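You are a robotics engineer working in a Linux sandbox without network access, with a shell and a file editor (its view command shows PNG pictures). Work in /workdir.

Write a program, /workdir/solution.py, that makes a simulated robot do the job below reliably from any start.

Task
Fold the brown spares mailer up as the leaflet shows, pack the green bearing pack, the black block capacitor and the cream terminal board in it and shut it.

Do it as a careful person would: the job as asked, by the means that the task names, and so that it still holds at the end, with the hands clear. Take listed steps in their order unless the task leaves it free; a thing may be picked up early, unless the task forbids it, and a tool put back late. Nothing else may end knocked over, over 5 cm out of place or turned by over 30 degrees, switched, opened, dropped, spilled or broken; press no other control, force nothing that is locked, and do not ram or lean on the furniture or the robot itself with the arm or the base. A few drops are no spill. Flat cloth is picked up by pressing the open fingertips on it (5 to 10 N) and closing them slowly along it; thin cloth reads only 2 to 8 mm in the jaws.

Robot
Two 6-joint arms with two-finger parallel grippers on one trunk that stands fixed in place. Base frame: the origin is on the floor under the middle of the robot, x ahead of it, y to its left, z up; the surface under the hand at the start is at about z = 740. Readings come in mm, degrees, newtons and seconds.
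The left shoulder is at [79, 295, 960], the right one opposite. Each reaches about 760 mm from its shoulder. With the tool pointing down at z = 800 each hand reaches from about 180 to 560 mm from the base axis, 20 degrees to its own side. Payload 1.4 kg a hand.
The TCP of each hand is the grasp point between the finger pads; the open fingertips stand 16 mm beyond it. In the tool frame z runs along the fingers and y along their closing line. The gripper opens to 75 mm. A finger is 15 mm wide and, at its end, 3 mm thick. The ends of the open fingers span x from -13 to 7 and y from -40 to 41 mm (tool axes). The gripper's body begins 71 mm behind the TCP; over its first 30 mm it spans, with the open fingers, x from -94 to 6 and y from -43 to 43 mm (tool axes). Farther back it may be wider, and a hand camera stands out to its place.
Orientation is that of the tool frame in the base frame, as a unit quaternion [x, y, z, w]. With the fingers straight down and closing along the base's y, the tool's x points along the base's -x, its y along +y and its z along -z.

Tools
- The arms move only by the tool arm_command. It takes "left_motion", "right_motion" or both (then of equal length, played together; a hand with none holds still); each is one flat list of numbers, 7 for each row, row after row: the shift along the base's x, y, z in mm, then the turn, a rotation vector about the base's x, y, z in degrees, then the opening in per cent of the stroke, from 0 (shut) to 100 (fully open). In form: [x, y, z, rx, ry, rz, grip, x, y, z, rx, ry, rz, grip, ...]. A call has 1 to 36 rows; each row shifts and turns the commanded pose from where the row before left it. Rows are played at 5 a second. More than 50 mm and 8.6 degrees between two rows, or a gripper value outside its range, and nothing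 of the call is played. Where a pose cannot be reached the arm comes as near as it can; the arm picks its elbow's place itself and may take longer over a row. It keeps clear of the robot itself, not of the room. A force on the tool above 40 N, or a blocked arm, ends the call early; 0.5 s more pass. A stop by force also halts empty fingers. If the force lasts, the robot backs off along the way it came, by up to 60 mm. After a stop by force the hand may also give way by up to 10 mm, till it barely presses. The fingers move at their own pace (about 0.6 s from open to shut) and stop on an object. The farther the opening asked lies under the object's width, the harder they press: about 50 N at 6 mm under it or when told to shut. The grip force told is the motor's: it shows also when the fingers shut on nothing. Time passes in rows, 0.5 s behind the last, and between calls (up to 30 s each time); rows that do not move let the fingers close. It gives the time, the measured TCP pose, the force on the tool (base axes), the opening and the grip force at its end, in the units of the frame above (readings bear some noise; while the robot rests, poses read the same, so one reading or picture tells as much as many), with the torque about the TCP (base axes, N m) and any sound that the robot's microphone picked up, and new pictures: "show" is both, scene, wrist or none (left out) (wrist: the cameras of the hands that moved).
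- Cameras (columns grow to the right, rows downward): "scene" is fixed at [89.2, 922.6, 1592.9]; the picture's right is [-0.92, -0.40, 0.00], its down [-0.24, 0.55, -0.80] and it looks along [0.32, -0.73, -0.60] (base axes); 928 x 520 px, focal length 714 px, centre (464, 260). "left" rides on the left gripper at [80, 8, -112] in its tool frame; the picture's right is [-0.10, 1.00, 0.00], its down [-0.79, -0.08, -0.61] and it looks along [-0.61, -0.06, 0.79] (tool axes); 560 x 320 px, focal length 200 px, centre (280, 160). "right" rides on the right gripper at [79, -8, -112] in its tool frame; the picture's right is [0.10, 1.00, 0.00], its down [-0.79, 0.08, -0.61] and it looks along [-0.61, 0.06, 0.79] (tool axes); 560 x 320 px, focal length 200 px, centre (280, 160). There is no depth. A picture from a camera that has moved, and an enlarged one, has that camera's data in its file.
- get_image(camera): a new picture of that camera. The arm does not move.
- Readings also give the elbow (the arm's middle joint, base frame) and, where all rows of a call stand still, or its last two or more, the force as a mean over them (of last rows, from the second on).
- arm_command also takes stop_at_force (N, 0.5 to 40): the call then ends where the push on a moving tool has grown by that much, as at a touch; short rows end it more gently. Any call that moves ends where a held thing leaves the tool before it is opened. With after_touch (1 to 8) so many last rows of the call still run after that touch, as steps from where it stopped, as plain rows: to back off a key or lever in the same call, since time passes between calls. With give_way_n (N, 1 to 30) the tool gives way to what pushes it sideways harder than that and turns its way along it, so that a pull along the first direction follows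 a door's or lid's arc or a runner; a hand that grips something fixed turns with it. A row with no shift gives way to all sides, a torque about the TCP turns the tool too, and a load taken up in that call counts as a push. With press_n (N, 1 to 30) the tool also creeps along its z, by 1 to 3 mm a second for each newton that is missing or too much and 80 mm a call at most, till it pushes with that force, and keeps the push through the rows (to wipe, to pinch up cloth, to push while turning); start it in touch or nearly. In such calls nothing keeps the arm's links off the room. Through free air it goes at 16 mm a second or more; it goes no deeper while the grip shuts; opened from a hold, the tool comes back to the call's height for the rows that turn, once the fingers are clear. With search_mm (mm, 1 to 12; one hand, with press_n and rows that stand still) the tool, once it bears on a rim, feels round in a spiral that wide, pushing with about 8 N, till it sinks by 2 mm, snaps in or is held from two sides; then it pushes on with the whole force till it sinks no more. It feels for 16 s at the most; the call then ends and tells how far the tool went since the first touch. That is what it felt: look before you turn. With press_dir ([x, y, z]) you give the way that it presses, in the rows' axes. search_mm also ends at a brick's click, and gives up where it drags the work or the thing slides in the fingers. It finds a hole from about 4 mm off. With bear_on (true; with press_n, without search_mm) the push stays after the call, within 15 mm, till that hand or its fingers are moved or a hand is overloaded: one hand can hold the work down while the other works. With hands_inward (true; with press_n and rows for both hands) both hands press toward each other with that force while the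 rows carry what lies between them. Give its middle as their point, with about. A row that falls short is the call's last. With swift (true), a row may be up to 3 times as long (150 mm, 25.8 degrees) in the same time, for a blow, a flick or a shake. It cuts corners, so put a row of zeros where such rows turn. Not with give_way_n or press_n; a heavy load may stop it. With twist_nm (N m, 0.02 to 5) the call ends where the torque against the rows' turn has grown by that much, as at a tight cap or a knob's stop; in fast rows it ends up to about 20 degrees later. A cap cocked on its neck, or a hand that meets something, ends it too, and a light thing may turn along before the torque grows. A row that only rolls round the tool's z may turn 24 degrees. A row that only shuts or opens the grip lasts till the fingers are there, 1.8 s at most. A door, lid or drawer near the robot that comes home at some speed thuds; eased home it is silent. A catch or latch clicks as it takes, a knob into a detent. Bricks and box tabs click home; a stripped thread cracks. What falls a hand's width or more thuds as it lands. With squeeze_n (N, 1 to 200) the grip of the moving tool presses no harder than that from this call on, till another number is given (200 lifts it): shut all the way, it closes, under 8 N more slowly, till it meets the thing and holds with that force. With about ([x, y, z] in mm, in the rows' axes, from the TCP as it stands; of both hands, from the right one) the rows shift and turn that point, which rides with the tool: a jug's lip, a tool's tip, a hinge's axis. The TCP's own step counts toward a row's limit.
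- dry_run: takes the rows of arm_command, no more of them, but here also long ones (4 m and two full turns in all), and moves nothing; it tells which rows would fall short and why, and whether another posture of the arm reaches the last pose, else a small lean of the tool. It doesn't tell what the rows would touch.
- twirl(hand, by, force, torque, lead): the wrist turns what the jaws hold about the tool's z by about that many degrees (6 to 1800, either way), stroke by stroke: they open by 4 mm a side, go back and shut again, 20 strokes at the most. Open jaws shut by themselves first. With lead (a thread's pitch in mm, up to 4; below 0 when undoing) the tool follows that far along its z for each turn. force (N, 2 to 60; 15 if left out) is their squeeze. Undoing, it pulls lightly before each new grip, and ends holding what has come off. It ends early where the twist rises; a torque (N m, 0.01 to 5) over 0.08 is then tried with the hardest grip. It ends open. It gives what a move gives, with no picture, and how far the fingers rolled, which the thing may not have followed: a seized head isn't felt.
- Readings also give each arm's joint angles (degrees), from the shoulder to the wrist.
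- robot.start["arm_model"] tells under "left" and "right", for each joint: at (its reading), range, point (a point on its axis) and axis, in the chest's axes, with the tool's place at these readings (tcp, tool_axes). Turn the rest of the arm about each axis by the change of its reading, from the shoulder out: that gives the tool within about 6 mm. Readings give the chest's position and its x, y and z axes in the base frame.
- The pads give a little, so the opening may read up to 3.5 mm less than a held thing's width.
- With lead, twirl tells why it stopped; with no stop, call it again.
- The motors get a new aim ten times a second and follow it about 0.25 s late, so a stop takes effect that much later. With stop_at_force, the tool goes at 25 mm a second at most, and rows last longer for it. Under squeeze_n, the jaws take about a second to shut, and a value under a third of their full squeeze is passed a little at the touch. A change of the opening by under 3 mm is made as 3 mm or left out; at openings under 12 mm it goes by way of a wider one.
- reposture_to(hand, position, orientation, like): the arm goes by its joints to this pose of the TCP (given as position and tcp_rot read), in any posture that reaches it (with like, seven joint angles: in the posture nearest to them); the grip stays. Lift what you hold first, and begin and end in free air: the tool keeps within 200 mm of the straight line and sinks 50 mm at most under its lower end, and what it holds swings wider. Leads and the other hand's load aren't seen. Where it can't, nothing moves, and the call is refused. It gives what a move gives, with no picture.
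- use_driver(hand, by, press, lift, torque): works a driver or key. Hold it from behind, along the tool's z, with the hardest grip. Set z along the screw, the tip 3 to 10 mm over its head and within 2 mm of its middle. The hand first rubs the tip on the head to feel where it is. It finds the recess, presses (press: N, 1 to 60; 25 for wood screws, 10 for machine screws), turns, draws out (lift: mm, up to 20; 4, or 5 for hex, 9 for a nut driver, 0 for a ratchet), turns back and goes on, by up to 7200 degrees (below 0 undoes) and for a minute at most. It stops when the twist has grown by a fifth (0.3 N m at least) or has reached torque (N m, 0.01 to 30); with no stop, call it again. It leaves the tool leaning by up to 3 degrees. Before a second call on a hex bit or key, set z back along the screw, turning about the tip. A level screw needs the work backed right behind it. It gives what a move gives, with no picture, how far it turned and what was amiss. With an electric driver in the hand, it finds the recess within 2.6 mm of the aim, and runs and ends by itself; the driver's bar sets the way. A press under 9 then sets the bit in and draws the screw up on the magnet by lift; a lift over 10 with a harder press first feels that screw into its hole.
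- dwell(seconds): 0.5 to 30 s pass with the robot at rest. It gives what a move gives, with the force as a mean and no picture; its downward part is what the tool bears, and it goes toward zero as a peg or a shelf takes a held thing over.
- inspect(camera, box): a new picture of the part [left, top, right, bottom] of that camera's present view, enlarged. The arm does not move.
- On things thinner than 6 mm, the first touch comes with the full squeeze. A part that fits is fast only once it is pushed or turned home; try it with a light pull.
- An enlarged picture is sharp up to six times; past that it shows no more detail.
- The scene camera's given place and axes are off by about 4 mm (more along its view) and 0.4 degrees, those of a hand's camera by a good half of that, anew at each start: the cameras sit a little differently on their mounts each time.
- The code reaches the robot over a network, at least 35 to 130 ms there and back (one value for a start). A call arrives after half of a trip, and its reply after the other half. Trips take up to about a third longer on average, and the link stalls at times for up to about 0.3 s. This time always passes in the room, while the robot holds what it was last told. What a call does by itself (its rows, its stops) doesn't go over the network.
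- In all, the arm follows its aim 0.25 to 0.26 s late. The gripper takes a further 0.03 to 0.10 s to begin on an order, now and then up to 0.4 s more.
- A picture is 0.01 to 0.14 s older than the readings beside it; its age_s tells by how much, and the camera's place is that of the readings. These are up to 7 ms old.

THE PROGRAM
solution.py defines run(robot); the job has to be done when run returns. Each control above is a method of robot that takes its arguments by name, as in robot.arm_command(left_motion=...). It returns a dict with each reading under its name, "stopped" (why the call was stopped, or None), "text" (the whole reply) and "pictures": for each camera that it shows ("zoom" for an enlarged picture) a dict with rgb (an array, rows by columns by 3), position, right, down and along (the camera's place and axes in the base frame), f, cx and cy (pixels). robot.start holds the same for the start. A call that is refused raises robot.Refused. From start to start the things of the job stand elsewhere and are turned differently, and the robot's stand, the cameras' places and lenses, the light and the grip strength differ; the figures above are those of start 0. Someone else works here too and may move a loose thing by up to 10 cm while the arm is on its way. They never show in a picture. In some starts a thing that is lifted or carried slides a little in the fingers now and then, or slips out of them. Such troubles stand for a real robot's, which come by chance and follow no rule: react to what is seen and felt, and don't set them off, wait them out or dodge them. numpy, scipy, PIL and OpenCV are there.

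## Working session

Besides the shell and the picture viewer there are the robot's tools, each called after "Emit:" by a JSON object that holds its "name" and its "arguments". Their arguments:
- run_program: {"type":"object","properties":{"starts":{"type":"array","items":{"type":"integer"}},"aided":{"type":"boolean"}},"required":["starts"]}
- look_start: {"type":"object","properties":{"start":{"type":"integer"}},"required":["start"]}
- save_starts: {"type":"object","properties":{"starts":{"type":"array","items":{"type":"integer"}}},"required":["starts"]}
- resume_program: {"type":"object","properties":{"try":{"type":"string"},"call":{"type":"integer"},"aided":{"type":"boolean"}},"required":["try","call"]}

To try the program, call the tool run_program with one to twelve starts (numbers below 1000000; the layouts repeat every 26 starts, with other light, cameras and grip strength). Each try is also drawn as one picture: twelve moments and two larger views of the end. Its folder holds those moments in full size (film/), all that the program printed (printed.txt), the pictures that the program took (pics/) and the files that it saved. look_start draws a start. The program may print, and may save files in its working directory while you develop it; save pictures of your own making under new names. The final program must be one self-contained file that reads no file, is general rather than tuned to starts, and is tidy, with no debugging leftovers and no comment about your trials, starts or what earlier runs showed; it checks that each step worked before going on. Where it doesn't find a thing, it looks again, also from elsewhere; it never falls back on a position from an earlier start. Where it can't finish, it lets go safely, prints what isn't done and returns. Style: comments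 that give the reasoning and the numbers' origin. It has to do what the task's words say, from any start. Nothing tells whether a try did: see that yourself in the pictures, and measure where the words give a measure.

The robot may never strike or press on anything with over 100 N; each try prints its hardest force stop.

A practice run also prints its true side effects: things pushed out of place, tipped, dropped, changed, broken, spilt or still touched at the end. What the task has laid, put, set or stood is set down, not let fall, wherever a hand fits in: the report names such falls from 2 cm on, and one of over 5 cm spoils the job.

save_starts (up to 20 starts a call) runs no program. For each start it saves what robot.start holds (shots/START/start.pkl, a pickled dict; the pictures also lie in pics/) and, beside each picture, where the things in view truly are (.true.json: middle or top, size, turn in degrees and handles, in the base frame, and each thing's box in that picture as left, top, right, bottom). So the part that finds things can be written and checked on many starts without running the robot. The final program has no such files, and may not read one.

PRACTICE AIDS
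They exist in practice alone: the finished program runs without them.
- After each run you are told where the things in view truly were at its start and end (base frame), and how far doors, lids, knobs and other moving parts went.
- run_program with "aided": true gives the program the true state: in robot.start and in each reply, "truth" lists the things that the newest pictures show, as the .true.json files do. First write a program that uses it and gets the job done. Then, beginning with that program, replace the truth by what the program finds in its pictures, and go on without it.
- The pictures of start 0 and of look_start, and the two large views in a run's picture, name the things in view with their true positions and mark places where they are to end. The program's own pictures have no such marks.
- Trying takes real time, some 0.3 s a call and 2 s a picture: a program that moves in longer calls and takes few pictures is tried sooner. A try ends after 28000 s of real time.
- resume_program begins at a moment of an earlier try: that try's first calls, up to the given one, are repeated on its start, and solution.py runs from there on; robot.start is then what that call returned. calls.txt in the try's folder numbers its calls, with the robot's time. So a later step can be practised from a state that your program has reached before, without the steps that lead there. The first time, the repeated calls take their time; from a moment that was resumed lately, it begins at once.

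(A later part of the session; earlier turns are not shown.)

```bash
cd /workdir; cat src/f_watch.py src/h_place.py
```

```text
# Joint readings, the same for both arms. At REST a hand waits high beside the mailer and its camera
# has all of it in view. The SURVEY postures keep each hand to its own side, 75 mm over the table or
# more, and were chosen so that together they best pin down the errors of the working postures.
REST = (16, -9, 98, 76, 77, -37)
SURVEY = [REST, (54, -11, 124, 67, 117, -80), (-2, 49, 65, 73, 55, -93), (-1, 29, 97, 76, 50, -91),
          (46, -3, 150, -7, 119, -56), (54, -15, 144, 35, 140, -8), (12, 51, 78, 76, 54, 47),
          (18, 37, 98, 58, 60, 59), (-28, 18, 123, 25, 29, 93), REST, (12, 15, 138, -15, 53, -33),
          (14, 12, 136, 4, 43, -45), REST]
ASIDE = (-19, *REST[1:])    # leaves the other hand the whole table
LOOKOUTS = [REST, (-12, 5, 100, 70, 85, -10), (10, 25, 65, 75, 85, 30)]
FIXED = (1e-3, 1e-3)
WIDE = (30, 22, 16, 12, 8, 6, 4, 3, 2, 2)


def sight_blank(view, guesses):
    """Fit this view's camera to the flat blank. Gives the blank's place that did it, the moved view
    and the covariance of its camera, or None if under 90 of the rim's 230 points show."""
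    best = (90, None)
    for box in guesses:
        moved = copy.copy(view)
        (found,), covariance = fit(box, [moved], FIXED, {}, WIDE)
        if found > best[0]:
            best = found, (box, moved, covariance[-7:-1, -7:-1])
    return best[1]


def adjust_arm(arm, shots):
    """Find the joints' offsets, the foot's shift and tilt and the camera's mount that bring the
    camera to where each picture of the blank shows it to have been. Gives each picture's misfit."""
    def misfits(values):
        arm.offset, arm.shift, arm.tilt, arm.mount = np.split(values, [6, 9, 11])
        for q, position, axes, weight in shots:
            p, now = arm.camera(q)
            yield weight @ np.r_[axes.T @ (p - position), rotvec(axes.T @ now)]

    # The errors' usual sizes. The arms' weight tips the trunk forward by about a degree.
    spread = np.repeat([3, 15, 0.6, 2.3, 4.5, 0.25], [6, 3, 2, 2, 1, 3])
    usual = -1.0 * (np.arange(17) == 10)
    values = least_squares(lambda v: np.concatenate([*misfits(v), (v - usual) / spread]),
                           np.r_[arm.offset, arm.shift, arm.tilt, arm.mount], loss="soft_l1",
                           f_scale=2, x_scale="jac", max_nfev=4).x
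    return [np.linalg.norm(misfit) for misfit in misfits(values)]


class Watch(Rig):
    """What the cameras tell: the arms' errors, and where the mailer and the parts are."""

    def __init__(self, robot):
        super().__init__(robot)
        self.parts = the_parts()
        self.free = set(NAMES[1:])      # the creases that are not locked yet
        self.eyes = {name: View(picture, picture["position"], camera_axes(picture), (6, 0.5))
                     for name, picture in robot.start["pictures"].items()}

    def give_room(self, arm):
        self.other(arm).posture(ASIDE)

    def stand_by(self, posture=REST):
        """Bring both hands, which are clear of the work, to a posture and let them come to rest.
        One that is across on the other's side goes first."""
        for arm in sorted(self.arms, key=Arm.across, reverse=True):
            first = arm.across() > 0
            if arm.rows or np.abs(arm.wanted - posture).max() > 1:
                arm.posture(posture, OPEN).wait(2)
            if first:
                self.meet()
        self.play()
        self.regain(posture)

    def view(self, camera, points=None, slack=(1.5, 0.25)):
        """A new view by that camera, enlarged to what shows these points if any are given."""
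        eye = self.eyes[camera]
        if camera != "scene":
            eye.position, eye.axes = getattr(self, camera).camera()
        if points is None:
            picture = self.robot.get_image(camera=camera)["pictures"][camera]
        else:
            pixels = eye.project(points)
            low = np.clip(pixels.min(0), 0, eye.size - 60)
            box = [int(v) for v in (*low, *np.clip(pixels.max(0), low + 60, eye.size))]
            picture = self.robot.inspect(camera=camera, box=box)["pictures"]["zoom"]
        hands = self.left.hand() + self.right.hand()
        return View(picture, eye.position, eye.axes, slack, eye.cast, hands)

    def views(self, points=None, posture=REST):
        """Use all three cameras, with the hands in that posture."""
        self.stand_by(posture)
        return [self.view(camera, points) for camera in self.eyes]

    def round_mailer(self, margin, angles={}):
        axes, origins = self.box.but(angles).placed()
        rim = np.einsum("pij,pj->pi", axes[RIM_PANELS], RIM_POINTS) + origins[RIM_PANELS]
        return np.vstack([rim + margin * way for way in (X, -X, Y, -Y, Z)])

    # ---- calibration

    def calibrate(self):
        """The flat blank is the target: its die-cut is known and it lies on the table. The scene
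        camera says where, and both arms are then brought to agree with that. The survey counts
        only if the blank lay still meanwhile."""
        for posture in LOOKOUTS * 2:
            for arm in self.arms:
                arm.posture(posture)
            self.play()
            view = self.view("scene", slack=(6, 0.5))
            if not (seen := sight_blank(view, flat_candidates([view]))):
                continue
            self.box = seen[0]
            view = self.view("scene", self.round_mailer(40), (6, 0.5))
            fit(self.box, [view], (30, 5), {}, WIDE)
            self.eyes["scene"].position, self.eyes["scene"].axes = view.position, view.axes
            views = self.survey()
            after = copy.copy(self.box)
            (found,), _ = fit(after, [self.view("scene", self.round_mailer(40), FIXED)], (10, 3), {})
            moved = np.linalg.norm(after.centre - self.box.centre) + 3 * abs(after.yaw - self.box.yaw)
            print('   moved', moved, found)  #d
            if views and found > 90 and moved < 2.5:
                return views
        raise Stuck("the flat blank could not be measured")

    def survey(self):
        """Gives the views taken, or none if too few of them agree on an arm's errors."""
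        shots, misfits, views = {arm: [] for arm in self.arms}, {}, []
        for posture in SURVEY:
            for arm in self.arms:
                arm.posture(posture, OPEN).wait(2)
            self.play(show="wrist")
            for arm in self.arms:
                view = View(self.reply["pictures"][arm.name], *arm.camera(), (30, 5),
                            self.eyes[arm.name].cast, arm.hand())
                if not (seen := sight_blank(view, [self.box]) or sight_blank(view, flat_candidates([view]))):
                    continue
                box, view, covariance = seen
                back = turn(Z, self.box.yaw - box.yaw)
                view.position = [*self.box.centre, 0] + back @ (view.position - [*box.centre, 0])
                view.axes = back @ view.axes
                # The readings' rounding adds some 0.07 degree and 0.3 mm to each picture's error.
                weight = np.linalg.cholesky(np.linalg.inv(
                    covariance + np.diag(np.repeat([0.3, 0.07], 3) ** 2))).T
                shots[arm].append((arm.q, view.position, view.axes, weight))
                misfits[arm] = adjust_arm(arm, shots[arm])
                views.append(view)
        for arm in self.arms: print('  ', arm.name, np.array(misfits[arm]), arm.offset, arm.shift, arm.tilt, arm.mount)  #d
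        return views if all(np.sum(np.less(misfits.get(arm, []), 5)) >= 6 for arm in self.arms) else []

    # ---- the parts

    def floor_at(self, centre):
        """The height of what a part lies on there: the card, or the table."""
        place = (complex(*centre) - complex(*self.box.centre)) / heading(self.box.yaw)
        panel = SHEET[tuple(np.clip([place.imag + 300, place.real + 300], 0, 599).astype(int))]
        flat = panel and all(abs(self.box.angles[name]) < 25 for name in lineage(NAMES[panel - 1]))
        return TABLE + CARD * bool(flat)

    def spot(self, part, views, guesses, least=1.12):
        """Put the part where it matches the views best near one of the guesses, if well enough."""
        score, centre, yaw = max((match_part(part, views, guess, self.floor_at(guess))
                                  for guess in guesses), key=lambda match: match[0])
        print('   spot', part.name, f'{score:.2f}', centre, yaw)  #d
        if score > least:
            part.centre, part.yaw, part.floor = centre, yaw, self.floor_at(centre)
            if part.period == 360 and len(views) == 1 and turned_round(views[0], centre, yaw, part.floor):
                part.centre, part.yaw = centre - turn(Z, yaw)[:2, 1] * LUGS, yaw + 180
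        return score > least

    def find(self, part, views=()):
        """Seek a part all over the table, from other places too if it doesn't show."""
        views = list(views)
        for posture in [None] * bool(views) + LOOKOUTS:
            views += self.views(posture=posture) if posture else []
            guesses = part_candidates(part, views)
            if self.spot(part, views, guesses):
                return
        raise Stuck(f"the {part.name} was not found")

    # ---- the mailer

    def look(self, expected={}, worked=()):
        """Measure the mailer after a step that worked some creases and should have left these
        angles. If it isn't where it was, it is sought in whole pictures and from other places."""
        points = np.vstack([self.round_mailer(60), self.round_mailer(60, expected)])
        for posture in [REST, *LOOKOUTS]:
            views = self.views(points, posture)
            score, share, box = locate(self.box.but(expected), views, worked, self.free)
            if share < 0.8 or any(abs(box.angles[name] - expected[name]) > 15 for name in worked):
                score, share, box = max((score, share, box), locate(self.box, views, worked, self.free),
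                                        key=lambda match: match[0])
            self.looked(views, expected, worked, share, box)  #d
            if share > 0.7 and (points is None or np.linalg.norm(box.centre - self.box.centre) < 40):
                self.box = box
                return
            points = None
        raise Stuck("the mailer was lost from sight")

    def look_flat(self):
        for posture in LOOKOUTS:
            views = self.views(posture=posture)
            found, box = max(((sum(fit(box, copy.deepcopy(views), (30, 5), {}, WIDE)[0]), box)
                              for box in flat_candidates(views, 2)), key=lambda match: match[0])
            print('   flat', found, box.centre, box.yaw)  #d
            if found > 200:
                self.box = box.but(self.box.angles)
                return
        raise Stuck("the blank was lost from sight")

# ------------------------------------------------------- bringing the blank in front of the robot

# Places on the right half of the flat blank's rim that a fingertip can push, with the bearing of
# the inward normal there.
RIM = [(40, -114.3, 90), (75, -114.3, 90), (137.3, -80, 180), (165, -53.3, 90), (190, -52, 90),
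       (209, 0, 180), (212, 30, 180), (212, -30, 180), (165, 53.3, 270), (190, 52, 270),
       (137.3, 80, 180), (125.8, 182, 180), (105, 207.7, 251), (72.3, 245, 180), (30, 276, 270)]
GYRATION = 135.0    # the mean lever of the table's friction about the centroid
DIG = 0.45          # rubber fingertips grip the table by about 1, so they jam near 1; see Arm.digs
OUTLINE = np.array([complex(*corner[:2]) for *_, outline in PANELS.values() for corner in outline])


def pushes():
    """Contact, inward normal, pole and turn of each push tried. While the fingertip sticks to the
    rim, friction's ellipsoidal limit surface makes the blank turn about a pole fixed in it."""
    found = []
    for x, y, bearing in RIM + [(-x, y, 180 - bearing) for x, y, bearing in RIM]:
        for slant in (-20, 0, 20):
            contact, force = complex(x, y), heading(bearing + slant)
            rate = (np.conj(contact - CENTROID) * force).imag / GYRATION ** 2
            pole = CENTROID + 1j * force / rate
            found += [(contact, heading(bearing), pole, np.sign(rate) * length / abs(contact - pole))
                      for length in (8, 16, 30, 50, 80, 120, 170)]
    contact, normal, pole, angle = np.array(found).T
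    return contact, normal, pole, angle.real


class Placer(Handler):
    def flat_goal(self):
        """A place for the flat blank, clear of the leaflet and other things. Its wings are in easy
        reach at x = 380, but the front of its base has to be on the table."""
        goals = (np.arange(HOME, 340, -5)[:, None] + 1j * np.arange(-25, 16, 10)).ravel()
        room = self.table.at(self.table.room, goals[:, None] + heading(-90) * OUTLINE).min(1)
        best = max(380, self.table.edge + 57)
        return goals[np.argmax(10 * np.minimum(room, 14) - np.abs(goals.real - best) - np.abs(goals.imag + 5))]

    def room(self):
        """The table's room with the parts counted as things in the way."""
        return np.min([self.table.room] + [np.abs(self.table.places - complex(*part.centre)) - 33
                                           for part in self.parts], axis=0)

    def ranked_pushes(self):
        """The pushes in the order of their worth, looking three pushes ahead."""
        contact, normal, pole, angle = pushes()
        feet = np.array([complex(*arm.points[0][:2]) for arm in self.arms])
        goal, edge, room = self.goal, self.table.edge, self.room()
        centre, yaw = np.array([complex(*self.box.centre)]), np.array([heading(self.box.yaw)])
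        start = centre + yaw * CENTROID
        first, total, ranking = np.arange(len(pole))[None], 0, []
        for weight in (1, 1.5, 2):
            centre, yaw = centre[:, None], yaw[:, None]
            path = [centre + yaw * (pole + (contact - pole) * np.exp(1j * angle * part))
                    for part in (0, 0.5, 1)]
            entry = self.table.at(room, path[0] - 18 * yaw * normal)
            poses = [(centre + yaw * pole * (1 - np.exp(1j * angle * part)), yaw * np.exp(1j * angle * part))
                     for part in (0.5, 1)]
            centre, yaw = poses[1]
            middle = centre + yaw * CENTROID
            span = np.abs(np.array(path)[..., None] - feet)
            fine = ((np.real(path).min(0) > max(edge + 15, 235)) & (entry > 14)
                    & ((span.max(0) < 570) & (span.min(0) > 230)).any(-1)
                    & (middle.real > min(edge + 70, start.real))
                    & (middle.real < max(goal.real + 90, start.real))
                    & (np.abs(middle.imag) < max(70, np.abs(start.imag))))
            off = middle - goal - heading(-90) * CENTROID
            cost = np.sqrt(off.real ** 2 + 0.3 * off.imag ** 2 + (150 * np.angle(yaw * 1j)) ** 2)
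            total = np.where(fine, total + weight * np.maximum(cost, 4), np.inf).ravel()
            best = np.argsort(total)[:4000]
            for place, way in poses:
                rim = place.ravel()[best, None] + way.ravel()[best, None] * OUTLINE
                total[best] += 8 * np.maximum(10 - self.table.at(room, rim), 0).sum(1)
            best = best[np.argsort(total[best])][:250]
            first, total = np.broadcast_to(first, fine.shape).ravel()[best, None], total[best, None]
            centre, yaw = centre.ravel()[best], yaw.ravel()[best]
            ranking = [*first[np.isfinite(total)], *ranking]
        return list(dict.fromkeys(ranking))

    def push_blank(self, skip):
        """One push at the rim, with the shut fingertips sliding on the table."""
        centre, yaw = complex(*self.box.centre), heading(self.box.yaw)
        for index in self.ranked_pushes()[skip:60]:
            contact, normal, pole, angle = (column[index] for column in pushes())
            track = [contact - 18 * normal] + [pole + (contact - 4 * normal - pole) * np.exp(1j * a)
                                               for a in np.linspace(0, angle, 5)]
            track = [np.array([p.real, p.imag, TABLE]) for p in centre + yaw * np.array(track)]
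            for roll, lean in product((0, 70, -70), (5, -5, 15, 25, 35)):
                for arm in sorted(self.arms, key=lambda a: np.linalg.norm(a.points[0] - track[3])):
                    out = unit((track[3] - arm.points[0]) * [1, 1, 0])
                    axes = attitude(out * sin(lean) - Z * cos(lean), turn(Z, roll) @ -out)
                    if (all(arm.reaches(p, axes) for p in (track[0], track[5], track[3],
                                                          track[0] + 60 * Z, track[5] + 90 * Z))
                            and all(arm.digs(a, axes, unit(b - a)) < DIG for a, b in zip(track, track[1:]))):
                        print('   push',arm.name,contact,lean,roll,'-> %.0f %.0f %.0f'%((q:=centre+yaw*pole*(1-np.exp(1j*angle))).real,q.imag,self.box.yaw+np.degrees(angle))); self.predicted=q,self.box.yaw+np.degrees(angle)  #d
                        return self.slide_tip(arm, [p + lowest(axes) * Z for p in track], axes)
        raise Stuck("no hand reaches a rim of the blank to push it into place")

    def slide_tip(self, arm, track, axes):
        self.give_room(arm)
        arm.swing(track[0] + 60 * Z, axes, gap=0).to(track[0] + 8 * Z)
        self.settle(arm, 3)
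        arm.to(track[0], speed=40).to(push=-6 * Z)
        for a, b in zip(track, track[1:]):
            arm.to(b, push=-6 * Z + 5 * unit(b - a), speed=70)
        arm.wait(1).to(push=-4 * Z).to(by=3 * Z - 3 * unit(track[-1] - track[-2]))
        self.lift(arm)

    def place_blank(self):
        """Turn the front wall toward the robot, where both hands reach all of the mailer."""
        skip = 0
        self.look_flat()
        for _ in range(25):
            before = self.box
            off = complex(*before.centre) - self.goal
            if abs(off.real) < 8 and abs(off.imag) < 22 and abs(wrap(before.yaw + 90)) < 5:
                return
            self.attempt(self.push_blank, skip)
            self.look_flat()
            moved = np.linalg.norm(self.box.centre - before.centre) + 2 * abs(wrap(self.box.yaw - before.yaw))
            skip = 0 if moved > 2.5 else skip + 1
        raise Stuck("the blank could not be pushed into place")

    def set_out(self):
        views = self.calibrate()
        for part in self.parts:
            self.find(part, views)
        self.table = Table(views, self.box, self.parts)
        self.goal = self.flat_goal()
        print('edge', self.table.edge, 'goal', self.goal)  #d
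        self.park(self.goal)
        self.place_blank()
```

```bash
cd /workdir; cat src/g_parts.py src/dev.py
```

```text
# ------------------------------------------------------------------------------ moving the parts

HOME = 412              # both hands reach all of the mailer with the middle of its base at this x
ROW = 65                # half the packed row's length with 2 mm of play; the wings come down at 73
PACKING_LEAN = 20       # keeps the gripper's body off the lid while the fingers are in the box
LEANS = range(10, 51, 5)        # beyond 50 degrees the hand's camera meets the table


class Dropped(Stuck):
    pass


def grip_pose(centre, floor, bearing, lean):
    """The pose that has a part's middle between the pads and the fingertips 5 mm over what it lies
    on. The hand leans toward its camera's side, which has this bearing."""
    camera = turn(Z, bearing) @ X
    axes = attitude(-camera * sin(lean) - Z * cos(lean), camera)
    pad = axes @ [-5, 0, -8] - camera * max(0, lean - 40)      # a far part is taken by its near end
    return np.array([*(centre - pad[:2]), floor + 5 + lowest(axes)]), axes


def across_length(part):
    """The quarter turns from a part's yaw at which the jaws close along its length."""
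    return range(4) if part.size[0] == part.size[1] else (1, 3)


class Handler(Watch):
    def lift(self, arm, height=90):
        """Queue the way straight up to this height over the table."""
        arm.to(by=Z * max(0, TABLE + height - arm.pose(arm.wanted)[0][2]), speed=200)

    def retreat(self):
        """After a stop: lay a held part back, let go of the card and draw both hands clear."""
        for arm in self.arms:
            arm.cancel()
        for arm in self.arms:
            source, arm.source = arm.source, None
            with suppress(Stuck):
                if source and arm.opening > 20:
                    self.lift(arm, 85)
                    self.set_down(arm.swing(source[0] + 80 * Z, source[1]), *source, arm.opening)
                arm.to().wait(2, min(OPEN, arm.opening + 15))
                if arm.pose()[0][2] < TABLE + 150:
                    arm.back(70)
                self.lift(arm, 150)
            with suppress(Stopped):
                self.play(squeeze_n=200)
        self.regain(REST)
        self.stand_by()

    def attempt(self, step, *details):
        """Do a step and stand by, or back off if it goes wrong. Tells whether it went through."""
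        try:
            step(*details)
            self.stand_by()
            return True
        except (Stopped, OutOfReach, Dropped) as trouble:
            print('TROUBLE', repr(trouble))  #d
            self.retreat()
            return False

    def grips(self, arm, part, quarters, leans):
        """The reachable grips of a part as (bearing, lean). First come those that lean least, roll
        the wrist least and keep the open fingers away from the other parts. A part that is only
        to be shifted may be taken askew if need be."""
        found = []
        for skews in [(0,), (15, -15), (30, -30)][:len(leans)]:
            for bearing in np.add.outer(part.yaw + 90 * np.array(quarters), skews).ravel():
                for lean in leans:
                    p, axes = grip_pose(part.centre, part.floor, bearing, lean)
                    if arm.reaches(p, axes) and arm.reaches(p + 50 * Z, axes):
                        tight = max(0, *(48 - np.linalg.norm(p[:2] + side * axes[:2, 1] - other.centre)
                                         for other in self.parts if other is not part for side in (-41, 41)))
                        found.append((lean + abs(arm.solve(p, axes)[5]) / 10 + 4 * tight, bearing, lean))
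                        break
            if found:
                break
        return [grip[1:] for grip in sorted(found)]

    def close_up(self, arm, part):
        """Measure a part with the camera of the hand that hovers over it."""
        view = self.view(arm.name, corners((130, 130, 25), *part.centre, part.floor))
        return self.spot(part, [view], [part.centre], 0.9)

    def pick(self, arm, part, quarters, leans):
        """Take up a part. Gives the grip's bearing and lean, the part's width in the jaws and how
        far toward the camera's side it lies off the pads, or None if no such grip is in reach."""
        sought = False      # whether a second search has borne out its place
        for _ in range(6):
            if not (grips := self.grips(arm, part, quarters, leans)):
                return None
            hover, axes = grip_pose(part.centre, part.floor, *grips[0])
            self.give_room(arm)
            arm.swing(hover + 25 * Z - 35 * axes[:, 2], axes, OPEN).wait(2)
            self.play()
            if not (self.close_up(arm, part) or sought):
                self.lift(arm, 150)
                before = part.centre
                self.find(part)
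                sought = np.linalg.norm(part.centre - before) < 6
                continue
            near = [grip for grip in self.grips(arm, part, quarters, leans)
                    if abs(wrap(grip[0] - grips[0][0])) < 35]
            if not near or np.linalg.norm(part.centre - hover[:2]) > 25:
                continue
            bearing, lean = near[0]
            p, axes = grip_pose(part.centre, part.floor, bearing, lean)
            arm.to(p + 27 * Z, axes)
            self.settle(arm, 2)
            arm.to(p, speed=60)
            self.settle(arm, 2.5, 1)
            print('   grip miss', arm.miss(), 'lean', lean)  #d
            off = arm.miss() @ turn(Z, bearing) @ X
            if arm.miss()[2] > -7:      # else a fingertip stands on something
                arm.wait(4, 0)
                self.play()
                # Across the capacitor the fingers fit between its lugs, 9 mm in.
                width = part.size[int(abs(sin(bearing - part.yaw)) < 0.7)]
                print('   opening', arm.opening, width)  #d
                if -14 < arm.opening - width < 4 + 50 * abs(sin(2 * (bearing - part.yaw))):
                    arm.source, width = (p, axes), arm.opening + 1.5
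                    arm.to(by=32 * Z, speed=80)
                    return bearing, lean, width, off
            arm.wait(3, OPEN).to(by=50 * Z)
            sought = False
        raise Stuck(f"the {part.name} could not be picked up")

    def lower(self, arm, p, axes, width):
        """Lower the held part to 7 mm over its place. Gives the height by which it hangs up."""
        self.play()
        if arm.opening > width - 8:
            arm.to(p + 7 * Z, axes, speed=70)
            self.play()
            if arm.miss()[2] > -6:
                self.settle(arm, 2, 2)
        if arm.opening < width - 8:
            raise Dropped("a part slipped from the fingers")
        return -arm.miss()[2]

    def set_down(self, arm, p, axes, width, slide=0):
        """Let the held part bear on what is under it, slide it along and let go."""
        self.lower(arm, p, axes, width)
        arm.to(p - Z, speed=30).to(push=-2 * Z)
        if np.any(slide):
            self.slide_part(arm, p - Z + slide, unit(slide))
        arm.wait(1).to().wait(2, width + 9)
        arm.source = None

    def slide_part(self, arm, p, way):
        """A part slides under about 1 N, and each one that it meets takes as much again."""
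        for force in (1.2, 2, 2.8):
            arm.to(p, push=force * way - Z, speed=25).wait(1)
            self.play()
            print('   slid, short by %.1f' % (arm.miss() @ way))  #d
            if arm.miss() @ way < 1.5:
                break

    def shift_part(self, arm, part, costs):
        """Lay a part at the cheapest of the table's places that this hand reaches, if it can be
        turned so that it can later be packed from there."""
        if not (held := self.pick(arm, part, range(4), LEANS)):
            raise Stuck(f"the {part.name} is out of reach")
        taken, lean, width, _ = held
        laid = copy.copy(part)
        laid.floor, options = TABLE, []
        for cell in np.argsort(costs, axis=None)[:400:20]:
            laid.centre = self.table.grid.reshape(-1, 3)[cell, :2]
            inward = np.angle(complex(*(arm.points[0][:2] - laid.centre)), deg=True)
            for bearing in inward + np.array([0, 22, -22, 45, -45, 70, -70]):
                p, axes = grip_pose(laid.centre, TABLE, bearing, lean)
                if arm.reaches(p, axes) and arm.reaches(p + 50 * Z, axes):
                    laid.yaw = part.yaw + bearing - taken
                    packable = any(arm.reaches(*grip_pose(laid.centre, TABLE, laid.yaw + 90 * quarter, PACKING_LEAN), 10)
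                                   for quarter in across_length(part))
                    options.append((not packable, len(options), p, axes, laid.centre, laid.yaw))
            if options:
                break
        else:
            options = [(True, 0, *grip_pose(part.centre, part.floor, taken, lean), part.centre, part.yaw)]
        _, _, p, axes, part.centre, part.yaw = min(options)
        part.floor = self.floor_at(part.centre)
        arm.swing(p + 35 * Z, axes)
        self.set_down(arm, p, axes, width)
        arm.to(by=50 * Z, gap=min(OPEN, width + 20)).wait(2)
        self.play()
        seen = self.close_up(arm, part)
        self.lift(arm, 110)
        if not seen:
            self.find(part)

    def parking_costs(self, arm, part, goal):
        """How ill each place on the table suits a part while the mailer is placed and folded."""
        table, places = self.table, self.table.places
        centroids = np.linspace(complex(*self.box.centre) + heading(self.box.yaw) * CENTROID,
                                goal + heading(-90) * CENTROID, 5)
        # How far to the side the hands pass low over the table while they fold, with a part's radius.
        swept = np.interp(places.real - HOME, [40, 70, 195, 225, 265, 300], [355, 330, 330, 265, 265, 150])
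        reach = np.abs(places - complex(*arm.points[0][:2]))
        lacks = [(8, 48 - table.room), (8, table.edge + 40 - places.real), (8, 255 - places.real),
                 (5, 50 - table.distance(table.under(self.box))),
                 (1, 280 - np.abs(places[..., None] - centroids).min(2)),
                 (3, swept + (places - goal).imag * arm.side),
                 (1, reach - 500), (5, reach - 590), (5, 230 - reach)]
        lacks += [(5, 85 - np.abs(places - complex(*other.centre)))
                  for other in self.parts if other is not part]
        return sum(weight * np.maximum(lack, 0) for weight, lack in lacks)

    def hand_for(self, part):
        """The hand on the part's side, unless only the other one reaches it."""
        near = self.left if part.centre[1] > 0 else self.right
        return near if self.grips(near, part, range(4), LEANS) else self.other(near)

    def park(self, goal):
        """Move the parts off the blank and out of the way of its turning and folding."""
        for _ in range(7):
            gains = []
            for part in self.parts:
                arm = self.hand_for(part)
                costs = self.parking_costs(arm, part, goal)
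                now = self.table.at(costs, complex(*part.centre))
                costs = costs + 0.05 * np.abs(self.table.places - complex(*part.centre))
                gains.append((now - costs.min(), arm, part, costs))
            gain, arm, part, costs = max(gains, key=lambda option: option[0])
            print('   gains', [round(g[0]) for g in gains], 'best', round(costs.min()))  #d
            if gain < 30:
                return
            if not self.attempt(self.shift_part, arm, part, costs):
                self.find(part)

    def in_box(self, part):
        """A part's outline in the mailer's frame."""
        outline = corners(part.size) @ turn(Z, part.yaw).T + [*(part.centre - self.box.centre), 0]
        return outline @ turn(Z, self.box.yaw)

    def packed(self, part):
        return (np.abs(self.in_box(part).mean(0)[:2]) < (75, 50)).all()

    def free_span(self, side):
        """The ends of the free stretch along the box on that side of the parts that are in it."""
        taken = [side * self.in_box(part)[:, 0] for part in self.parts if self.packed(part)]
        return side * np.max(taken), side * INSIDE

    def pack_part(self, part, side, middle):
        """The parts lie across the box in a row. The first goes to `middle`; the others are lowered
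        halfway between it and a side wall, then slid to their end of the row, clear of the wings."""
        arm = self.hand_for(part)
        f, box = self.box.frame(arm), self.box.frame(self.right)
        if not (held := self.pick(arm, part, across_length(part), [PACKING_LEAN])):
            self.shift_part(arm, part, np.abs(self.table.places - complex(*f.at(200, 10, 0)[:2])))
            if not (held := self.pick(arm, part, across_length(part), [PACKING_LEAN])):
                raise OutOfReach(f"the {part.name} lies the wrong way round")
        _, _, width, off = held
        x, slide, floor = middle, 0, TABLE + CARD
        if side:
            near, far = self.free_span(side)
            x = (near + far) / 2
            slide = -side * max(0, side * x + part.size[1] / 2 - ROW)
            if abs(far - near) < part.size[1] + 4:      # no room on the floor, but enough for two layers
                x, slide, floor = np.clip(x, -40, 40), 0, floor + 20
        here = f.axes.T @ (arm.pose(arm.wanted)[0] - f.origin)
        outward = self.box.yaw + (0 if arm.side > 0 else 180)
        p, axes = grip_pose(box.at(x - arm.side * off, -3, 0)[:2], floor, outward, PACKING_LEAN)
        arm.to(f.at(max(here[0], 200), here[1], here[2])).swing(f.at(190, -12, here[2]), axes)
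        arm.to(f.at(150, -12, 82))
        for _ in range(3):
            arm.to(np.r_[p[:2], TABLE + 82] + f.way(0, -5, 0))
            self.settle(arm, 3, 2)
            hang = self.lower(arm, p, axes, width)
            print('   hang', hang)  #d
            if hang < 6:
                break
            aside = 4 * side * (1 if hang < 25 else -1)     # off its neighbour, or off the wall
            p, x, slide = p + box.way(aside, 0, 0), x + aside, slide - aside
        else:
            raise Stopped(f"the {part.name} doesn't go in")
        self.set_down(arm, p, axes, width, box.way(slide, 0, 0))
        p = p + box.way(slide, 0, 0)
        for _ in range(3):
            part.centre, part.yaw, part.floor = box.at(x + slide, -3, 0)[:2], self.box.yaw + 90, floor
            arm.to(p + f.way(0, -3, 75), speed=80).wait(2)
            self.play()
            self.close_up(arm, part)
            out = np.max(side * self.in_box(part)[:, 0]) - ROW
            print('   out', out)  #d
            if out < 4.5 or _ == 2:
                break
            arm.to(p + 3 * Z, speed=70).wait(4, 0)
            p = p - box.way(side * out, 0, 0)
            self.slide_part(arm, p, box.way(-side, 0, 0))
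            arm.to().wait(2, width + 9)
        self.lift(arm, 130)

    def pack(self):
        left, first, right = sorted(self.parts, key=lambda part: -part.centre[1])
        for part, side in ((first, 0), (left, -1), (right, 1)):
            for _ in range(4):
                if not self.attempt(self.pack_part, part, side, (left.size[1] - right.size[1]) / 2):
                    self.find(part)
                self.look()
                if self.packed(part):
                    break
            else:
                raise Stuck(f"the {part.name} could not be packed")

# ======== development only
import pickle, sys, traceback, builtins, time
np.set_printoptions(precision=1, suppress=True, linewidth=200)
def print(*a,**k):
    with open('log.txt','a') as f: builtins.print(*a,**k,file=f)
class Counted:
    def __init__(s,robot,n=0): s.robot=robot; s.n=n; s.start=robot.start; s.Refused=robot.Refused; s.T={}; s.told={}; s.gauge=np.zeros(2); s.eat(robot.start)
    def eat(s,r):
        s.seen=set()
        for t in r.get('truth') or []: n=t['name'].replace('brown spares mailer ','').replace(' flap',''); s.T[n]=t; s.seen.add(n)
    def __getattr__(s,k):
        if k.startswith('_'): raise AttributeError(k)
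        f=getattr(s.robot,k)
        def call(**kw):
            s.n+=1; r=f(**kw); s.eat(r)
            if 'left_position' in r:
                with open('trace.pkl','ab') as o: pickle.dump((s.n,k,kw,{a:b for a,b in r.items() if a not in('pictures','truth')}),o)
            for l in r['text'].split('\n'):
                if l=='taken' or 'cx and cy' in l or 'stops so far' in l: continue
                if ':' not in l or 'reach' in l or 'stop' in l or 'sound' in l or 'heard' in l: print('  !!',s.n,l[:260])
            return r
        return call
def short(n): return ''.join(w[0] for w in n.split()).upper() if ' ' in n else n
def true_box(job):
    T=job.robot.T; m=T['brown spares mailer']; b=Mailer(m['centre'][:2]+job.robot.gauge,m['yaw']); b.angles|={n:T[n]['now'] for n in b.angles if n in T}; return b
def tell(job,tag=''):
    rb=job.robot; T=rb.T
    if 'brown spares mailer' not in T: return print(f"[{tag}] c{rb.n} t{job.reply['t']:.0f}")
    m=T['brown spares mailer']; b=true_box(job); new={n:t['now'] for n,t in sorted(T.items()) if 'now' in t and n in rb.seen and abs(t['now']-rb.told.get(n,0))>1.4}; rb.told|=new
    print(f"[{tag}] c{rb.n} t{job.reply['t']:.0f} box({b.centre[0]:.0f},{b.centre[1]:.0f},{m['yaw']:.0f},tilt{m['tilt']:.0f})",' '.join(f"{short(n)}{v:.0f}" for n,v in new.items()))
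    for p in job.parts:
        if p.name in rb.seen:
            t=T[p.name]; c=np.array(t['centre'])+[*rb.gauge,0]
            if np.linalg.norm(c-rb.told.get(p.name,0))>2.5:
                f=b.frame(job.right); rb.told[p.name]=c; print('     ',p.name[:5],c,'yaw',t['yaw'],'in box',f.axes.T@(c-f.origin),'%.0f tilt %.0f'%(wrap(t['yaw']-b.yaw),t['tilt']))
_vi=View.__init__
def _vinit(self,picture,*a,**k):
    _vi(self,picture,*a,**k); self.args=({k:picture[k] for k in('f','cx','cy')}|{'png':cv2.imencode('.png',picture['rgb'][...,::-1])[1]},copy.deepcopy(a),k)
View.__init__=_vinit
def freeze(o):
    if type(o) in(Arm,Mailer,Part,Table): return ('obj',type(o).__name__,o.__dict__)
    if type(o) is View: return ('view',o.args,o.position,o.axes,o.cast)
    if type(o) is dict: return {k:freeze(v) for k,v in o.items()}
    if type(o) is list: return [freeze(v) for v in o]
    return o
def thaw(o):
    if type(o) is tuple and o and isinstance(o[0],str) and o[0]=='obj': c=globals()[o[1]]; n=c.__new__(c); n.__dict__=o[2]; return n
    if type(o) is tuple and o and isinstance(o[0],str) and o[0]=='view':
        p,a,k=o[1]; v=View(p|{'rgb':cv2.imdecode(p['png'],1)[...,::-1]},*a,**k); v.position,v.axes=o[2:4]; return v
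    if type(o) is dict: return {k:thaw(v) for k,v in o.items()}
    if type(o) is list: return [thaw(v) for v in o]
    return o
def record(job,kind,views,**more):
    aided='brown spares mailer' in job.robot.T
    pickle.dump(freeze(dict(views=list(views),box=job.box,parts=job.parts,true=true_box(job) if aided else None,T=job.robot.T,gauge=job.robot.gauge,**more)),open(f'{kind}{job.robot.n:03d}.pkl','wb'))
def shot(job,views,tag):
    I=[cv2.resize(cv2.imdecode(v.args[0]['png'],1),(560,320)) for v in views]
    cv2.imwrite(f'z{job.robot.n:03d}.jpg',cv2.putText(np.hstack(I),f'{job.robot.n} {tag}',(5,25),0,.8,(0,255,255),2))
def differ(b,t): return f"d({b.centre[0]-t.centre[0]:.1f},{b.centre[1]-t.centre[1]:.1f},{wrap(b.yaw-t.yaw):.1f}) "+' '.join(f'{short(n)}{b.angles[n]-t.angles[n]:+.0f}' for n in NAMES if abs(b.angles[n]-t.angles[n])>2.5)
def looked(job,views,expected,loose,share,box):
    record(job,'look',views,expected=expected,loose=loose,found=box); tag=' '.join(map(short,loose)); job.robot.seen=set(job.robot.T); tell(job,'look '+tag); shot(job,views,tag)
    print(f'      share {share:.2f}',f'({box.centre[0]:.0f},{box.centre[1]:.0f},{box.yaw:.0f})',' '.join(f'{short(n)}{box.angles[n]:.0f}' for n in dict.fromkeys([*loose,'front wall','back wall','lid'])),'|',differ(box,true_box(job)) if 'brown spares mailer' in job.robot.T else '')
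Job.looked=looked
def save(job,name):
    job.play(); rb=job.robot
    pickle.dump((rb.n,rb.T,rb.gauge,freeze({k:v for k,v in job.__dict__.items() if k not in('robot','arms','reply')})),open(name+'.pkl','wb')); print('CHECKPOINT',name,'call',rb.n)
def load(robot,name,run):
    n,T,g,d=pickle.load(open(f'/workdir/runs/{run}/{name}.pkl','rb'))
    job=Job.__new__(Job); job.__dict__=thaw(d); job.robot=Counted(robot,n); job.robot.T=T|job.robot.T; job.robot.gauge=g; job.reply=robot.start; job.arms=(job.left,job.right)
    if 'free' not in d: job.goal=complex(*job.box.centre); job.free={k for k in NAMES[1:] if not(k.split()[0] in('left','right') and 'wing' not in k and job.box.angles[k.split()[0]+' outer wall']>80)}
    return job
def probe(job,arm,tag='',pic=()):
    job.play()
    if pic and 'brown spares mailer' in job.robot.T:
        I=[]; seen=set()
        for cam in pic: I.append(cv2.resize(job.robot.get_image(camera=cam)['pictures'][cam]['rgb'][...,::-1],(560,320))); seen|=job.robot.seen
        job.robot.seen=seen; cv2.imwrite(f'z{job.robot.n:03d}.jpg',cv2.putText(np.hstack(I),f'{job.robot.n} {tag}',(5,25),0,.8,(0,255,255),2))
    tell(job,tag); a=arm; f=job.box.frame(a)
    J=a.chain(a.q+a.offset,TIP)[2]; lag=np.where(a.heading>0,a.friction[1],a.friction[0])*(a.heading!=0)
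    tau=np.radians(a.aim-a.q-lag)*STIFFNESS; w=1/(STIFFNESS*np.abs(FRICTION).mean(0)); F=np.linalg.lstsq(J[:3].T/1000*w[:,None],tau*w,rcond=None)[0]
    print('     ',a.name[0],'tip',f.axes.T@(a.pose()[0]-f.origin),'miss',f.axes.T@a.miss(),'F',f.axes.T@F,'dq',a.wanted-a.q,'gap',a.opening)
Job.probe=probe
_cal=Job.calibrate
def calibrate(job):
    views=_cal(job); T=job.robot.T
    if 'brown spares mailer' in T: m=T['brown spares mailer']; job.robot.gauge=job.box.centre-m['centre'][:2]; print('gauge',job.robot.gauge,job.box.yaw-m['yaw'])
    job.robot.seen=set(T); tell(job,'calibrated'); record(job,'survey',views); return views
Job.calibrate=calibrate
_spot=Job.spot
def spot(job,part,views,guesses,*a,**k):
    record(job,'spot'+part.name[0],views if len(views)<8 else [],guesses=[np.array(g) for g in guesses]); ok=_spot(job,part,views,guesses,*a,**k)
    if len(views)==1: shot(job,views,part.name)
    if part.name in job.robot.T and ok: t=job.robot.T[part.name]; print('      err',part.centre-job.robot.gauge-t['centre'][:2],wrap(part.yaw-t['yaw'],dict(g=90,b=360,c=180)[part.name[0]]))
    return ok
Job.spot=spot
_flat=Job.look_flat
def look_flat(job): _flat(job); job.robot.seen=set(job.robot.T); tell(job,'flat')
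Job.look_flat=look_flat
def guarded(job,steps):
    try:
        for name in steps: t=time.process_time(); (getattr(job,name) if isinstance(name,str) else name)(); print(f'== {name} done, cpu {time.process_time()-t:.0f}')
    except Exception:
        print(traceback.format_exc()); builtins.print('FAILED',traceback.format_exc()[-200:])
        for a in job.arms: a.rows=[]
        job.probe(job.right,'failed',['scene','left','right'])
```

```bash
cd /workdir; cat src/k_fold.py src/l_walls.py
```

```text
# ------------------------------------------------------------------- what all the folds share

# A crease yields at a nearly constant moment, in N mm for each mm of its length. Held for 5 s and
# let go, it keeps 0.57 of the angle that it was bent to. So a panel that has to stand upright by
# itself is first bent to 140 degrees or more.
YIELD = 1.15


class Folder(Placer):
    def fold(self, creases, step, *details, also={}):
        """Do a step, with more effort each time, till the pictures show that it worked. `creases`
        gives the angle that each is expected to keep and the least that will do; `also` tells
        what the step does to others."""
        expected = also | {name: usual for name, (usual, _) in creases.items()}
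        for effort in range(5):
            self.recentre()
            self.attempt(step, *details, effort)
            self.look(expected, list(creases))
            if not (short := [name for name, (_, least) in creases.items() if self.box.angles[name] < least]):
                return
            print('RETRY', short); save(self, f'retry{self.robot.n}')  #d
        raise Stuck(f"the {short[0]} did not stay folded")

    def recentre(self):
        """Bring the mailer back into both hands' reach if it has slid or been moved."""
        for _ in range(3):
            (x, y), angles = self.box.centre, self.box.angles
            straight = abs(y) < 40 and abs(wrap(self.box.yaw + 90)) < 13
            if angles["back wall"] < 10 and not (straight and abs(x - self.goal.real) < 25):
                self.place_blank()
            elif angles["back wall"] > 60 > angles["front wall"] and x < HOME - 8:
                self.attempt(self.tow, self.left)
            elif angles["front wall"] > 60 and angles["lid"] < 10 and not (straight and -14 < x - HOME < 24):
                self.attempt(self.drag, self.left if y > 0 else self.right)
            else:
                return
            self.look()

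    def tow(self, arm):
        """Push the mailer away from the robot by the foot of its back wall."""
        f = self.box.frame(arm)
        axes = f.aim((-0.15, 0.85, -1), X)
        start = f.at(0, 25, CARD + 6) + lowest(axes) * Z
        arm.swing(start + f.way(0, -25, 70), axes, 0).to(start)
        self.settle(arm, 2)
        arm.to(start + f.way(0, 25, 0), speed=50)
        arm.to(by=(HOME + 3 - self.box.centre[0]) * X, push=X, speed=50).wait(1)
        arm.to(by=f.way(0, -15, 8)).to(by=f.way(0, -35, 75))

    def drag(self, arm):
        """Pinch the front wall beside its notch and draw the mailer home."""
        f, home = self.box.frame(arm), Frame((HOME + 4, 0), -90, arm.side)
        along, grip = (-0.3, 0, -1), (38, -WALL - 42 * cos(self.box.angles["front wall"]), 42)
        self.give_room(arm)
        arm.swing(f.at(*grip) + 80 * Z, f.aim(along, X), 40).to(f.at(*grip) + 28 * Z)
        self.settle(arm, 3)
        arm.to(f.at(*grip), speed=60).wait(4, 0)
        self.play(squeeze_n=15)
        arm.to(home.at(38, -WALL, 42), home.aim(along, X), speed=50).wait(2).wait(2, 30).to(by=80 * Z)
        self.play(squeeze_n=200)

    def prise(self, arm, crease, out, width, top, effort, least_lean=0):
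        """Start a flap that lies flat on the table, so that a fingertip fits under it.

        The open jaws straddle it: one fingertip slides on the table up to its rim, the other then
        bears on the card behind the crease. They close gently, and a quick roll about the second,
        up to the angle `top`, carries the rim up by friction. The crease keeps a third of that.
        """
        f = self.box.frame(arm)
        rim = f.at(*crease, 0) + width * f.way(*out)
        out, ahead = f.way(*out), f.way(out[1], out[0], 0)
        behind = OPEN - width

        def across(roll):
            return out * cos(roll) + Z * sin(roll)

        def pose(pivot, roll, lean, gap=OPEN):
            axes = attitude(across(roll - 90) * cos(lean) + ahead * sin(lean), -ahead)
            return pivot + 5 * sin(lean) * Z + across(roll) * gap / 2, axes

        def borne(push, roll, offset):
            """A push that is borne so far inward of the jaws' middle."""
            return np.r_[push, np.cross(-offset * across(roll), push)]

        def outer_tip():
            """How far it is beyond the rim, and over the table."""
            p, axes = arm.pose()
            tip = p + axes[:, 1] * np.sign(axes[:, 1] @ out) * OPEN / 2 - rim
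            return tip @ out, tip[2] - 5 * sin(lean)

        # Rolled back by 7 degrees, the hand lands on its outer fingertip alone, 6 mm off the rim.
        pivot = rim + 6 * out - OPEN * across(-7)
        lean = next((lean for lean in range(least_lean, 41, 5)
                     if all(arm.reaches(*pose(pivot, roll, lean)) for roll in (-7, top))), 40)
        p, axes = pose(pivot, -7, lean)
        arm.swing(p + 50 * Z - 20 * ahead, axes, OPEN).to(p + 8 * Z, speed=80)
        force = min(18 + 2 * min(effort, 2), arm.firmest())
        self.settle(arm)
        arm.to(p - Z, speed=30).to(push=borne(-3 * Z, -7, -OPEN / 2))
        self.play()
        print('lean', lean, 'force %.1f' % force, 'landed %.1f %.1f' % outer_tip())  #d
        down = 2 * Z * (outer_tip()[1] > -3.5)      # else the rim is beyond the table's edge
        for count in range(1, 8):
            if outer_tip()[0] < -1.5:
                break
            arm.to(p - 4 * count * out, push=borne(-down - 2 * out, -7, -OPEN / 2))
            self.play()
        print('slid', count, '%.1f %.1f' % outer_tip())  #d
        pivot = rim + (outer_tip()[0] - OPEN) * out + CARD * Z
        arm.wanted = arm.q
        arm.to(*pose(pivot, -3, lean), push=-4 * Z).to(push=borne(-force * Z, -3, 0.35 * OPEN))
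        self.play()
        arm.wait(4, 68)
        self.play(squeeze_n=0.7 * force)    # any harder, and the inner fingertip slides
        print('gap', arm.opening, 'miss', arm.miss())  #d
        for roll in np.linspace(0, top, 7)[1:]:
            gap = np.sqrt(width ** 2 - (behind * sin(roll)) ** 2) + behind * cos(roll)
            arm.to(*pose(pivot, roll, lean, gap), gap=50, push=borne(-force * Z, roll, gap / 2))
        arm.wait(1)
        self.probe(arm, 'rolled')  #d
        self.play()
        arm.wait(2, OPEN).to().to(by=5 * out + 15 * Z).to(p + 60 * Z - 20 * ahead, axes)
        self.play(squeeze_n=200)

    def press(self, arm, p, axes, force):
        """Queue the shut fingertips down on the card at p."""
        p = p + lowest(axes) * Z
        arm.swing(p + 75 * Z, axes, 0).to(p + 6 * Z).to(p, speed=30)
        arm.to(push=-min(force, arm.firmest()) * Z)

    def hold(self, holder, x, y, along, camera, force=14):
        """The mailer weighs half a newton, and a long crease takes 4 N at its panel's end: one hand
        has to hold the base down while the other folds."""
        f = self.box.frame(holder)
        self.press(holder, f.at(x, y, CARD), f.aim(along, camera), force)

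    def release(self, arm):
        """Queue both hands away from the mailer, the holding one last."""
        holder = self.other(arm)
        self.lift(arm, 130)
        self.meet()
        arm.posture(REST, OPEN)
        holder.to().to(by=90 * unit(Z - holder.pose(holder.wanted)[1][:, 2])).posture(REST, OPEN)

    def slip_under(self, arm, entry, inside, axes, drag=1.5, gap=0):
        """Slide the lower fingertip under a prised flap, from `entry` on the table to `inside`.

        A tilted finger that is pushed along the table digs in, so it feels the table first and
        then keeps 1.5 to 3 mm above it.
        """
        level = lowest(axes) * Z + gap / 2 * axes[:, 1] * np.sign(axes[2, 1])
        arm.swing(entry + level + 55 * Z, axes, gap).to(entry + level + 7 * Z)
        self.settle(arm, 2.5)
        arm.to(entry + level - Z, speed=40).to(push=-4 * Z)
        self.play()
        felt = arm.pose()[0][2] + 0.7 - TABLE - level[2]    # 4 N bend the arm by 0.7 mm unseen
        print('felt %.1f' % felt)  #d
        if felt > -5:                                       # else the entry lies beyond the table's edge
            level += felt * Z
        arm.to(entry + level + 1.5 * Z)
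        self.settle(arm, 1.2)
        arm.to(inside + level + (1.5 + np.linalg.norm(inside - entry) / 20) * Z, speed=50,
               push=drag * unit(inside - entry))
        self.probe(arm, 'under')  #d
        self.play()

    def insist(self, arm, seconds):
        """Push harder till the fingertips are where they are wanted, and stay: a crease that is
        held takes more set."""
        self.play()
        for _ in range(3):
            way = unit(arm.push[:3])
            short = arm.miss() @ way
            if short < 1.8:
                break
            arm.to(push=arm.push[:3] + way * min(3, 0.3 * short))
            self.play()
        self.probe(arm, 'flat')  #d
        self.dwell(seconds)

    def dwell(self, seconds):
        self.play()
        self.take(self.robot.dwell(seconds=seconds))

# ------------------------------------------------- the front and back walls, and their ears


class WallFolder(Folder):
    def walls(self):
        """The front wall is prised first, since the hand that does it needs the room over the back
        wall. The back wall has no rim of its own: it is raised by a wing of the lid."""
        self.fold({"front wall": (16, 9)}, self.prise_front, self.right)
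        arm = min(self.arms, key=lambda arm: np.linalg.norm(self.box.frame(arm).at(100, 174, 0) - arm.points[0]))
        save(self, 'prised')  #d
        self.fold({SIDES[arm.side] + "lid wing": (17, 9)}, self.prise_wing, arm)
        save(self, 'wing')  #d
        self.fold({"back wall": (27, 19)}, self.lift_lid, arm)
        self.fold({"back wall": (80, 65)}, self.crease_back, arm)
        save(self, 'back')  #d
        # Bent right over, the front wall splays its ears on the side panels.
        self.fold({"front wall": (88, 80)}, self.crease_front, self.right,
                  also={side + "front ear": -18 for side in SIDES.values()})
        save(self, 'walls')  #d

    def prise_front(self, arm, effort):
        self.prise(arm, (45, -WALL), -Y, 57.8, 34 + 2 * effort, effort)

    def prise_wing(self, arm, effort):
        self.prise(arm, (WING, 174), X, 48.8, 30 + 2 * effort, effort)

    def lift_lid(self, arm, effort):
        """Pinch the prised wing and carry the lid up about the back wall's crease, which keeps
        some 27 of those 60 degrees."""
        f = self.box.frame(arm)
        axes = f.aim((-cos(35) * cos(26), cos(35) * sin(26), -sin(35)), -Y)
        hinge, line = f.at(0, WALL, CARD / 2), np.cross(f.way(0, 1, 0), Z)
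        pinch = f.at(WING + 22 * cos(38), 178, CARD / 2 + 22 * sin(38))

        def carry(angle, push):
            arm.to(hinge + turn(line, angle) @ (pinch - hinge), turn(line, 0.85 * angle) @ axes,
                   push=turn(line, angle) @ Z * push, speed=100)

        self.hold(self.other(arm), 10, -3, (-0.4, 0.3, -1), X)
        self.slip_under(arm, f.at(138, 174, 0), f.at(104, 178, 0), axes, drag=0.5, gap=36)
        arm.to(pinch, gap=0, speed=30).wait(4)
        self.play(squeeze_n=20)
        self.probe(arm, 'wing held')  #d
        for angle in np.linspace(0, 60 + 2 * effort, 7)[1:]:
            carry(angle, 2)
        arm.wait(5)
        self.probe(arm, 'lifted')  #d
        for angle in (50, 40, 30):
            carry(angle, 0)
        self.play()
        arm.wait(3, 30).back(55)
        self.play(squeeze_n=200)
        self.release(arm)

    def crease_back(self, arm, effort):
        """The shut fingers come in from the side under the lid and sweep it upright. Then they drop
        below the lid's crease and bend the wall alone over the base."""
        f = self.box.frame(arm)
        top, low = 140 + 3 * effort, min(self.box.angles["back wall"], 80) - 14

        def pose(angle, radius, x, rise, bearing):
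            """The fingertips 6 mm behind the wall at this angle; rise and bearing are the hand's."""
            p = f.at(x, WALL + radius * cos(angle) + 6 * sin(angle), CARD / 2 + radius * sin(angle) - 6 * cos(angle))
            return p, f.aim((-cos(rise) * cos(bearing), cos(rise) * sin(bearing), -sin(rise)), -Y)

        self.hold(self.other(arm), 10, -3, (-0.15, 0.85, -1), X)
        entry, axes = pose(low, 78, 165, 27, 10)
        arm.swing(entry + f.way(15, 0, 50), axes, 0).to(entry)
        self.settle(arm, 2.5)
        arm.to(*pose(low, 78, 100, 27, 10)).to(*pose(low + 1, 76, 62, 27, 10))
        for angle, *rest in ((30, 74, 62, 25, 6), (48, 73, 64, 23, 0), (66, 72, 66, 22, -5),
                             (84, 70, 66, 22, -8), (88, 42, 66, 22, -8)):
            if angle > low:
                arm.to(*pose(angle, *rest), push=2 * f.way(0, -sin(angle), cos(angle)))
        for angle in np.linspace(100, top, 6):
            arm.to(*pose(angle, 44, 66, 26, 0), push=angle / 30 * f.way(0, -sin(angle), cos(angle)))
        self.insist(arm, 8)
        for angle in np.linspace(top, 68, 5)[1:]:
            arm.to(*pose(angle, 40, 66, 22, 0))
        arm.to(by=f.way(85, 0, 15))
        self.release(arm)

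    def crease_front(self, arm, effort):
        """The shut fingertips lift the prised wall by its rim and bend it over the base."""
        f, x = self.box.frame(arm), 40
        now, top = self.box.angles["front wall"], 149 + min(effort, 3)

        def axes(angle):
            """The hand leans out of the way of the wall and of the holding hand."""
            return f.aim((-np.interp(angle, [30, 100], [0.2, 0.7]), np.interp(angle, [20, 75], [0.52, 0.85]), -1), X)

        def arc(angle, radius):
            return f.at(x, -WALL - radius * cos(angle) - 5 * sin(angle),
                        CARD / 2 + radius * sin(angle) - 5 * cos(angle))

        self.hold(self.other(arm), 25, 16, (-0.7, 0.16, -1), X, 20)
        if now < 40:
            self.slip_under(arm, f.at(x, -121, 0), f.at(x, -112, 0), axes(0), drag=0)
            # The wall's angle, and the fingertips' y and z while its rim rides on them.
            for angle, y, z in ((20, -111.5, 9), (32, -107.5, 20), (45, -99, 31), (60, -86, 41),
                                (75, -73, 47), (90, -61, 49)):
                square, along = f.way(0, sin(angle), cos(angle)), f.way(0, cos(angle), -sin(angle))
                arm.to(f.at(x, y, z), axes(angle), speed=60,
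                       push=(2.2 + angle / 35) * square + max(0, 1.5 - angle / 50) * along)
            self.probe(arm, 'upright')  #d
        else:
            arm.swing(arc(now - 15, 42) + f.way(0, -15, 60), axes(now - 15), 0).to(arc(now - 15, 42))
            self.settle(arm, 3)
        for angle in np.r_[np.arange(now, 95, 12) if now >= 40 else [], np.linspace(102, top, 5)]:
            force = np.clip((angle - now) / 10, 0, 5)
            arm.to(arc(angle, 46 if now < 40 else 42), axes(angle), push=force * f.way(0, sin(angle), cos(angle)))
        self.insist(arm, 9)
        for angle in np.linspace(top, 70, 5)[1:]:
            arm.to(arc(angle, 44))
        self.release(arm)

    def hold_inside(self, holder):
        self.hold(holder, 28, -8, (-0.3, 0.55, -1), -Y)

    def fold_ears(self, arm, effort):
        """The hand comes down well out to the side, clear of the lid and its wing."""
        f = self.box.frame(arm)
        self.hold_inside(self.other(arm))
        arm.swing(f.at(215, 0, 75), f.aim((-cos(20), 0.1, -sin(20)), -Y), 0)
        for end, ear in ((1, "back ear"), (-1, "front ear")):
            if self.box.angles[SIDES[arm.side] + ear] < 68:
                self.fold_ear(arm, end)
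        self.release(arm)

    def fold_ear(self, arm, end):
        """Sweep the back (1) or the front (-1) ear round to 155 degrees, which leaves it at 86."""
        f = self.box.frame(arm)
        bearing = 16 if end > 0 else 5
        axes = f.aim((-cos(20) * cos(bearing), cos(20) * sin(bearing), -sin(20)), -Y)

        def arc(angle, radius=38):
            return f.at(EAR + radius * cos(angle) + 8 * sin(angle),
                        end * (WALL - radius * sin(angle) + 8 * cos(angle)), 20)

        start = arc(-36, 44)
        arm.to(start + f.way(50, 0, 20), axes, speed=160).to(start + f.way(35, 0, 0))
        self.settle(arm, 3)
        arm.to(start)
        for angle in np.linspace(0, 155, 9):
            arm.to(arc(angle), push=angle / 200 * f.way(-sin(angle), -end * cos(angle), 0))
        self.insist(arm, 5)
        for angle in (130, 105, 80):
            arm.to(arc(angle))
        arm.to(by=f.way(60, 0, 10))
```

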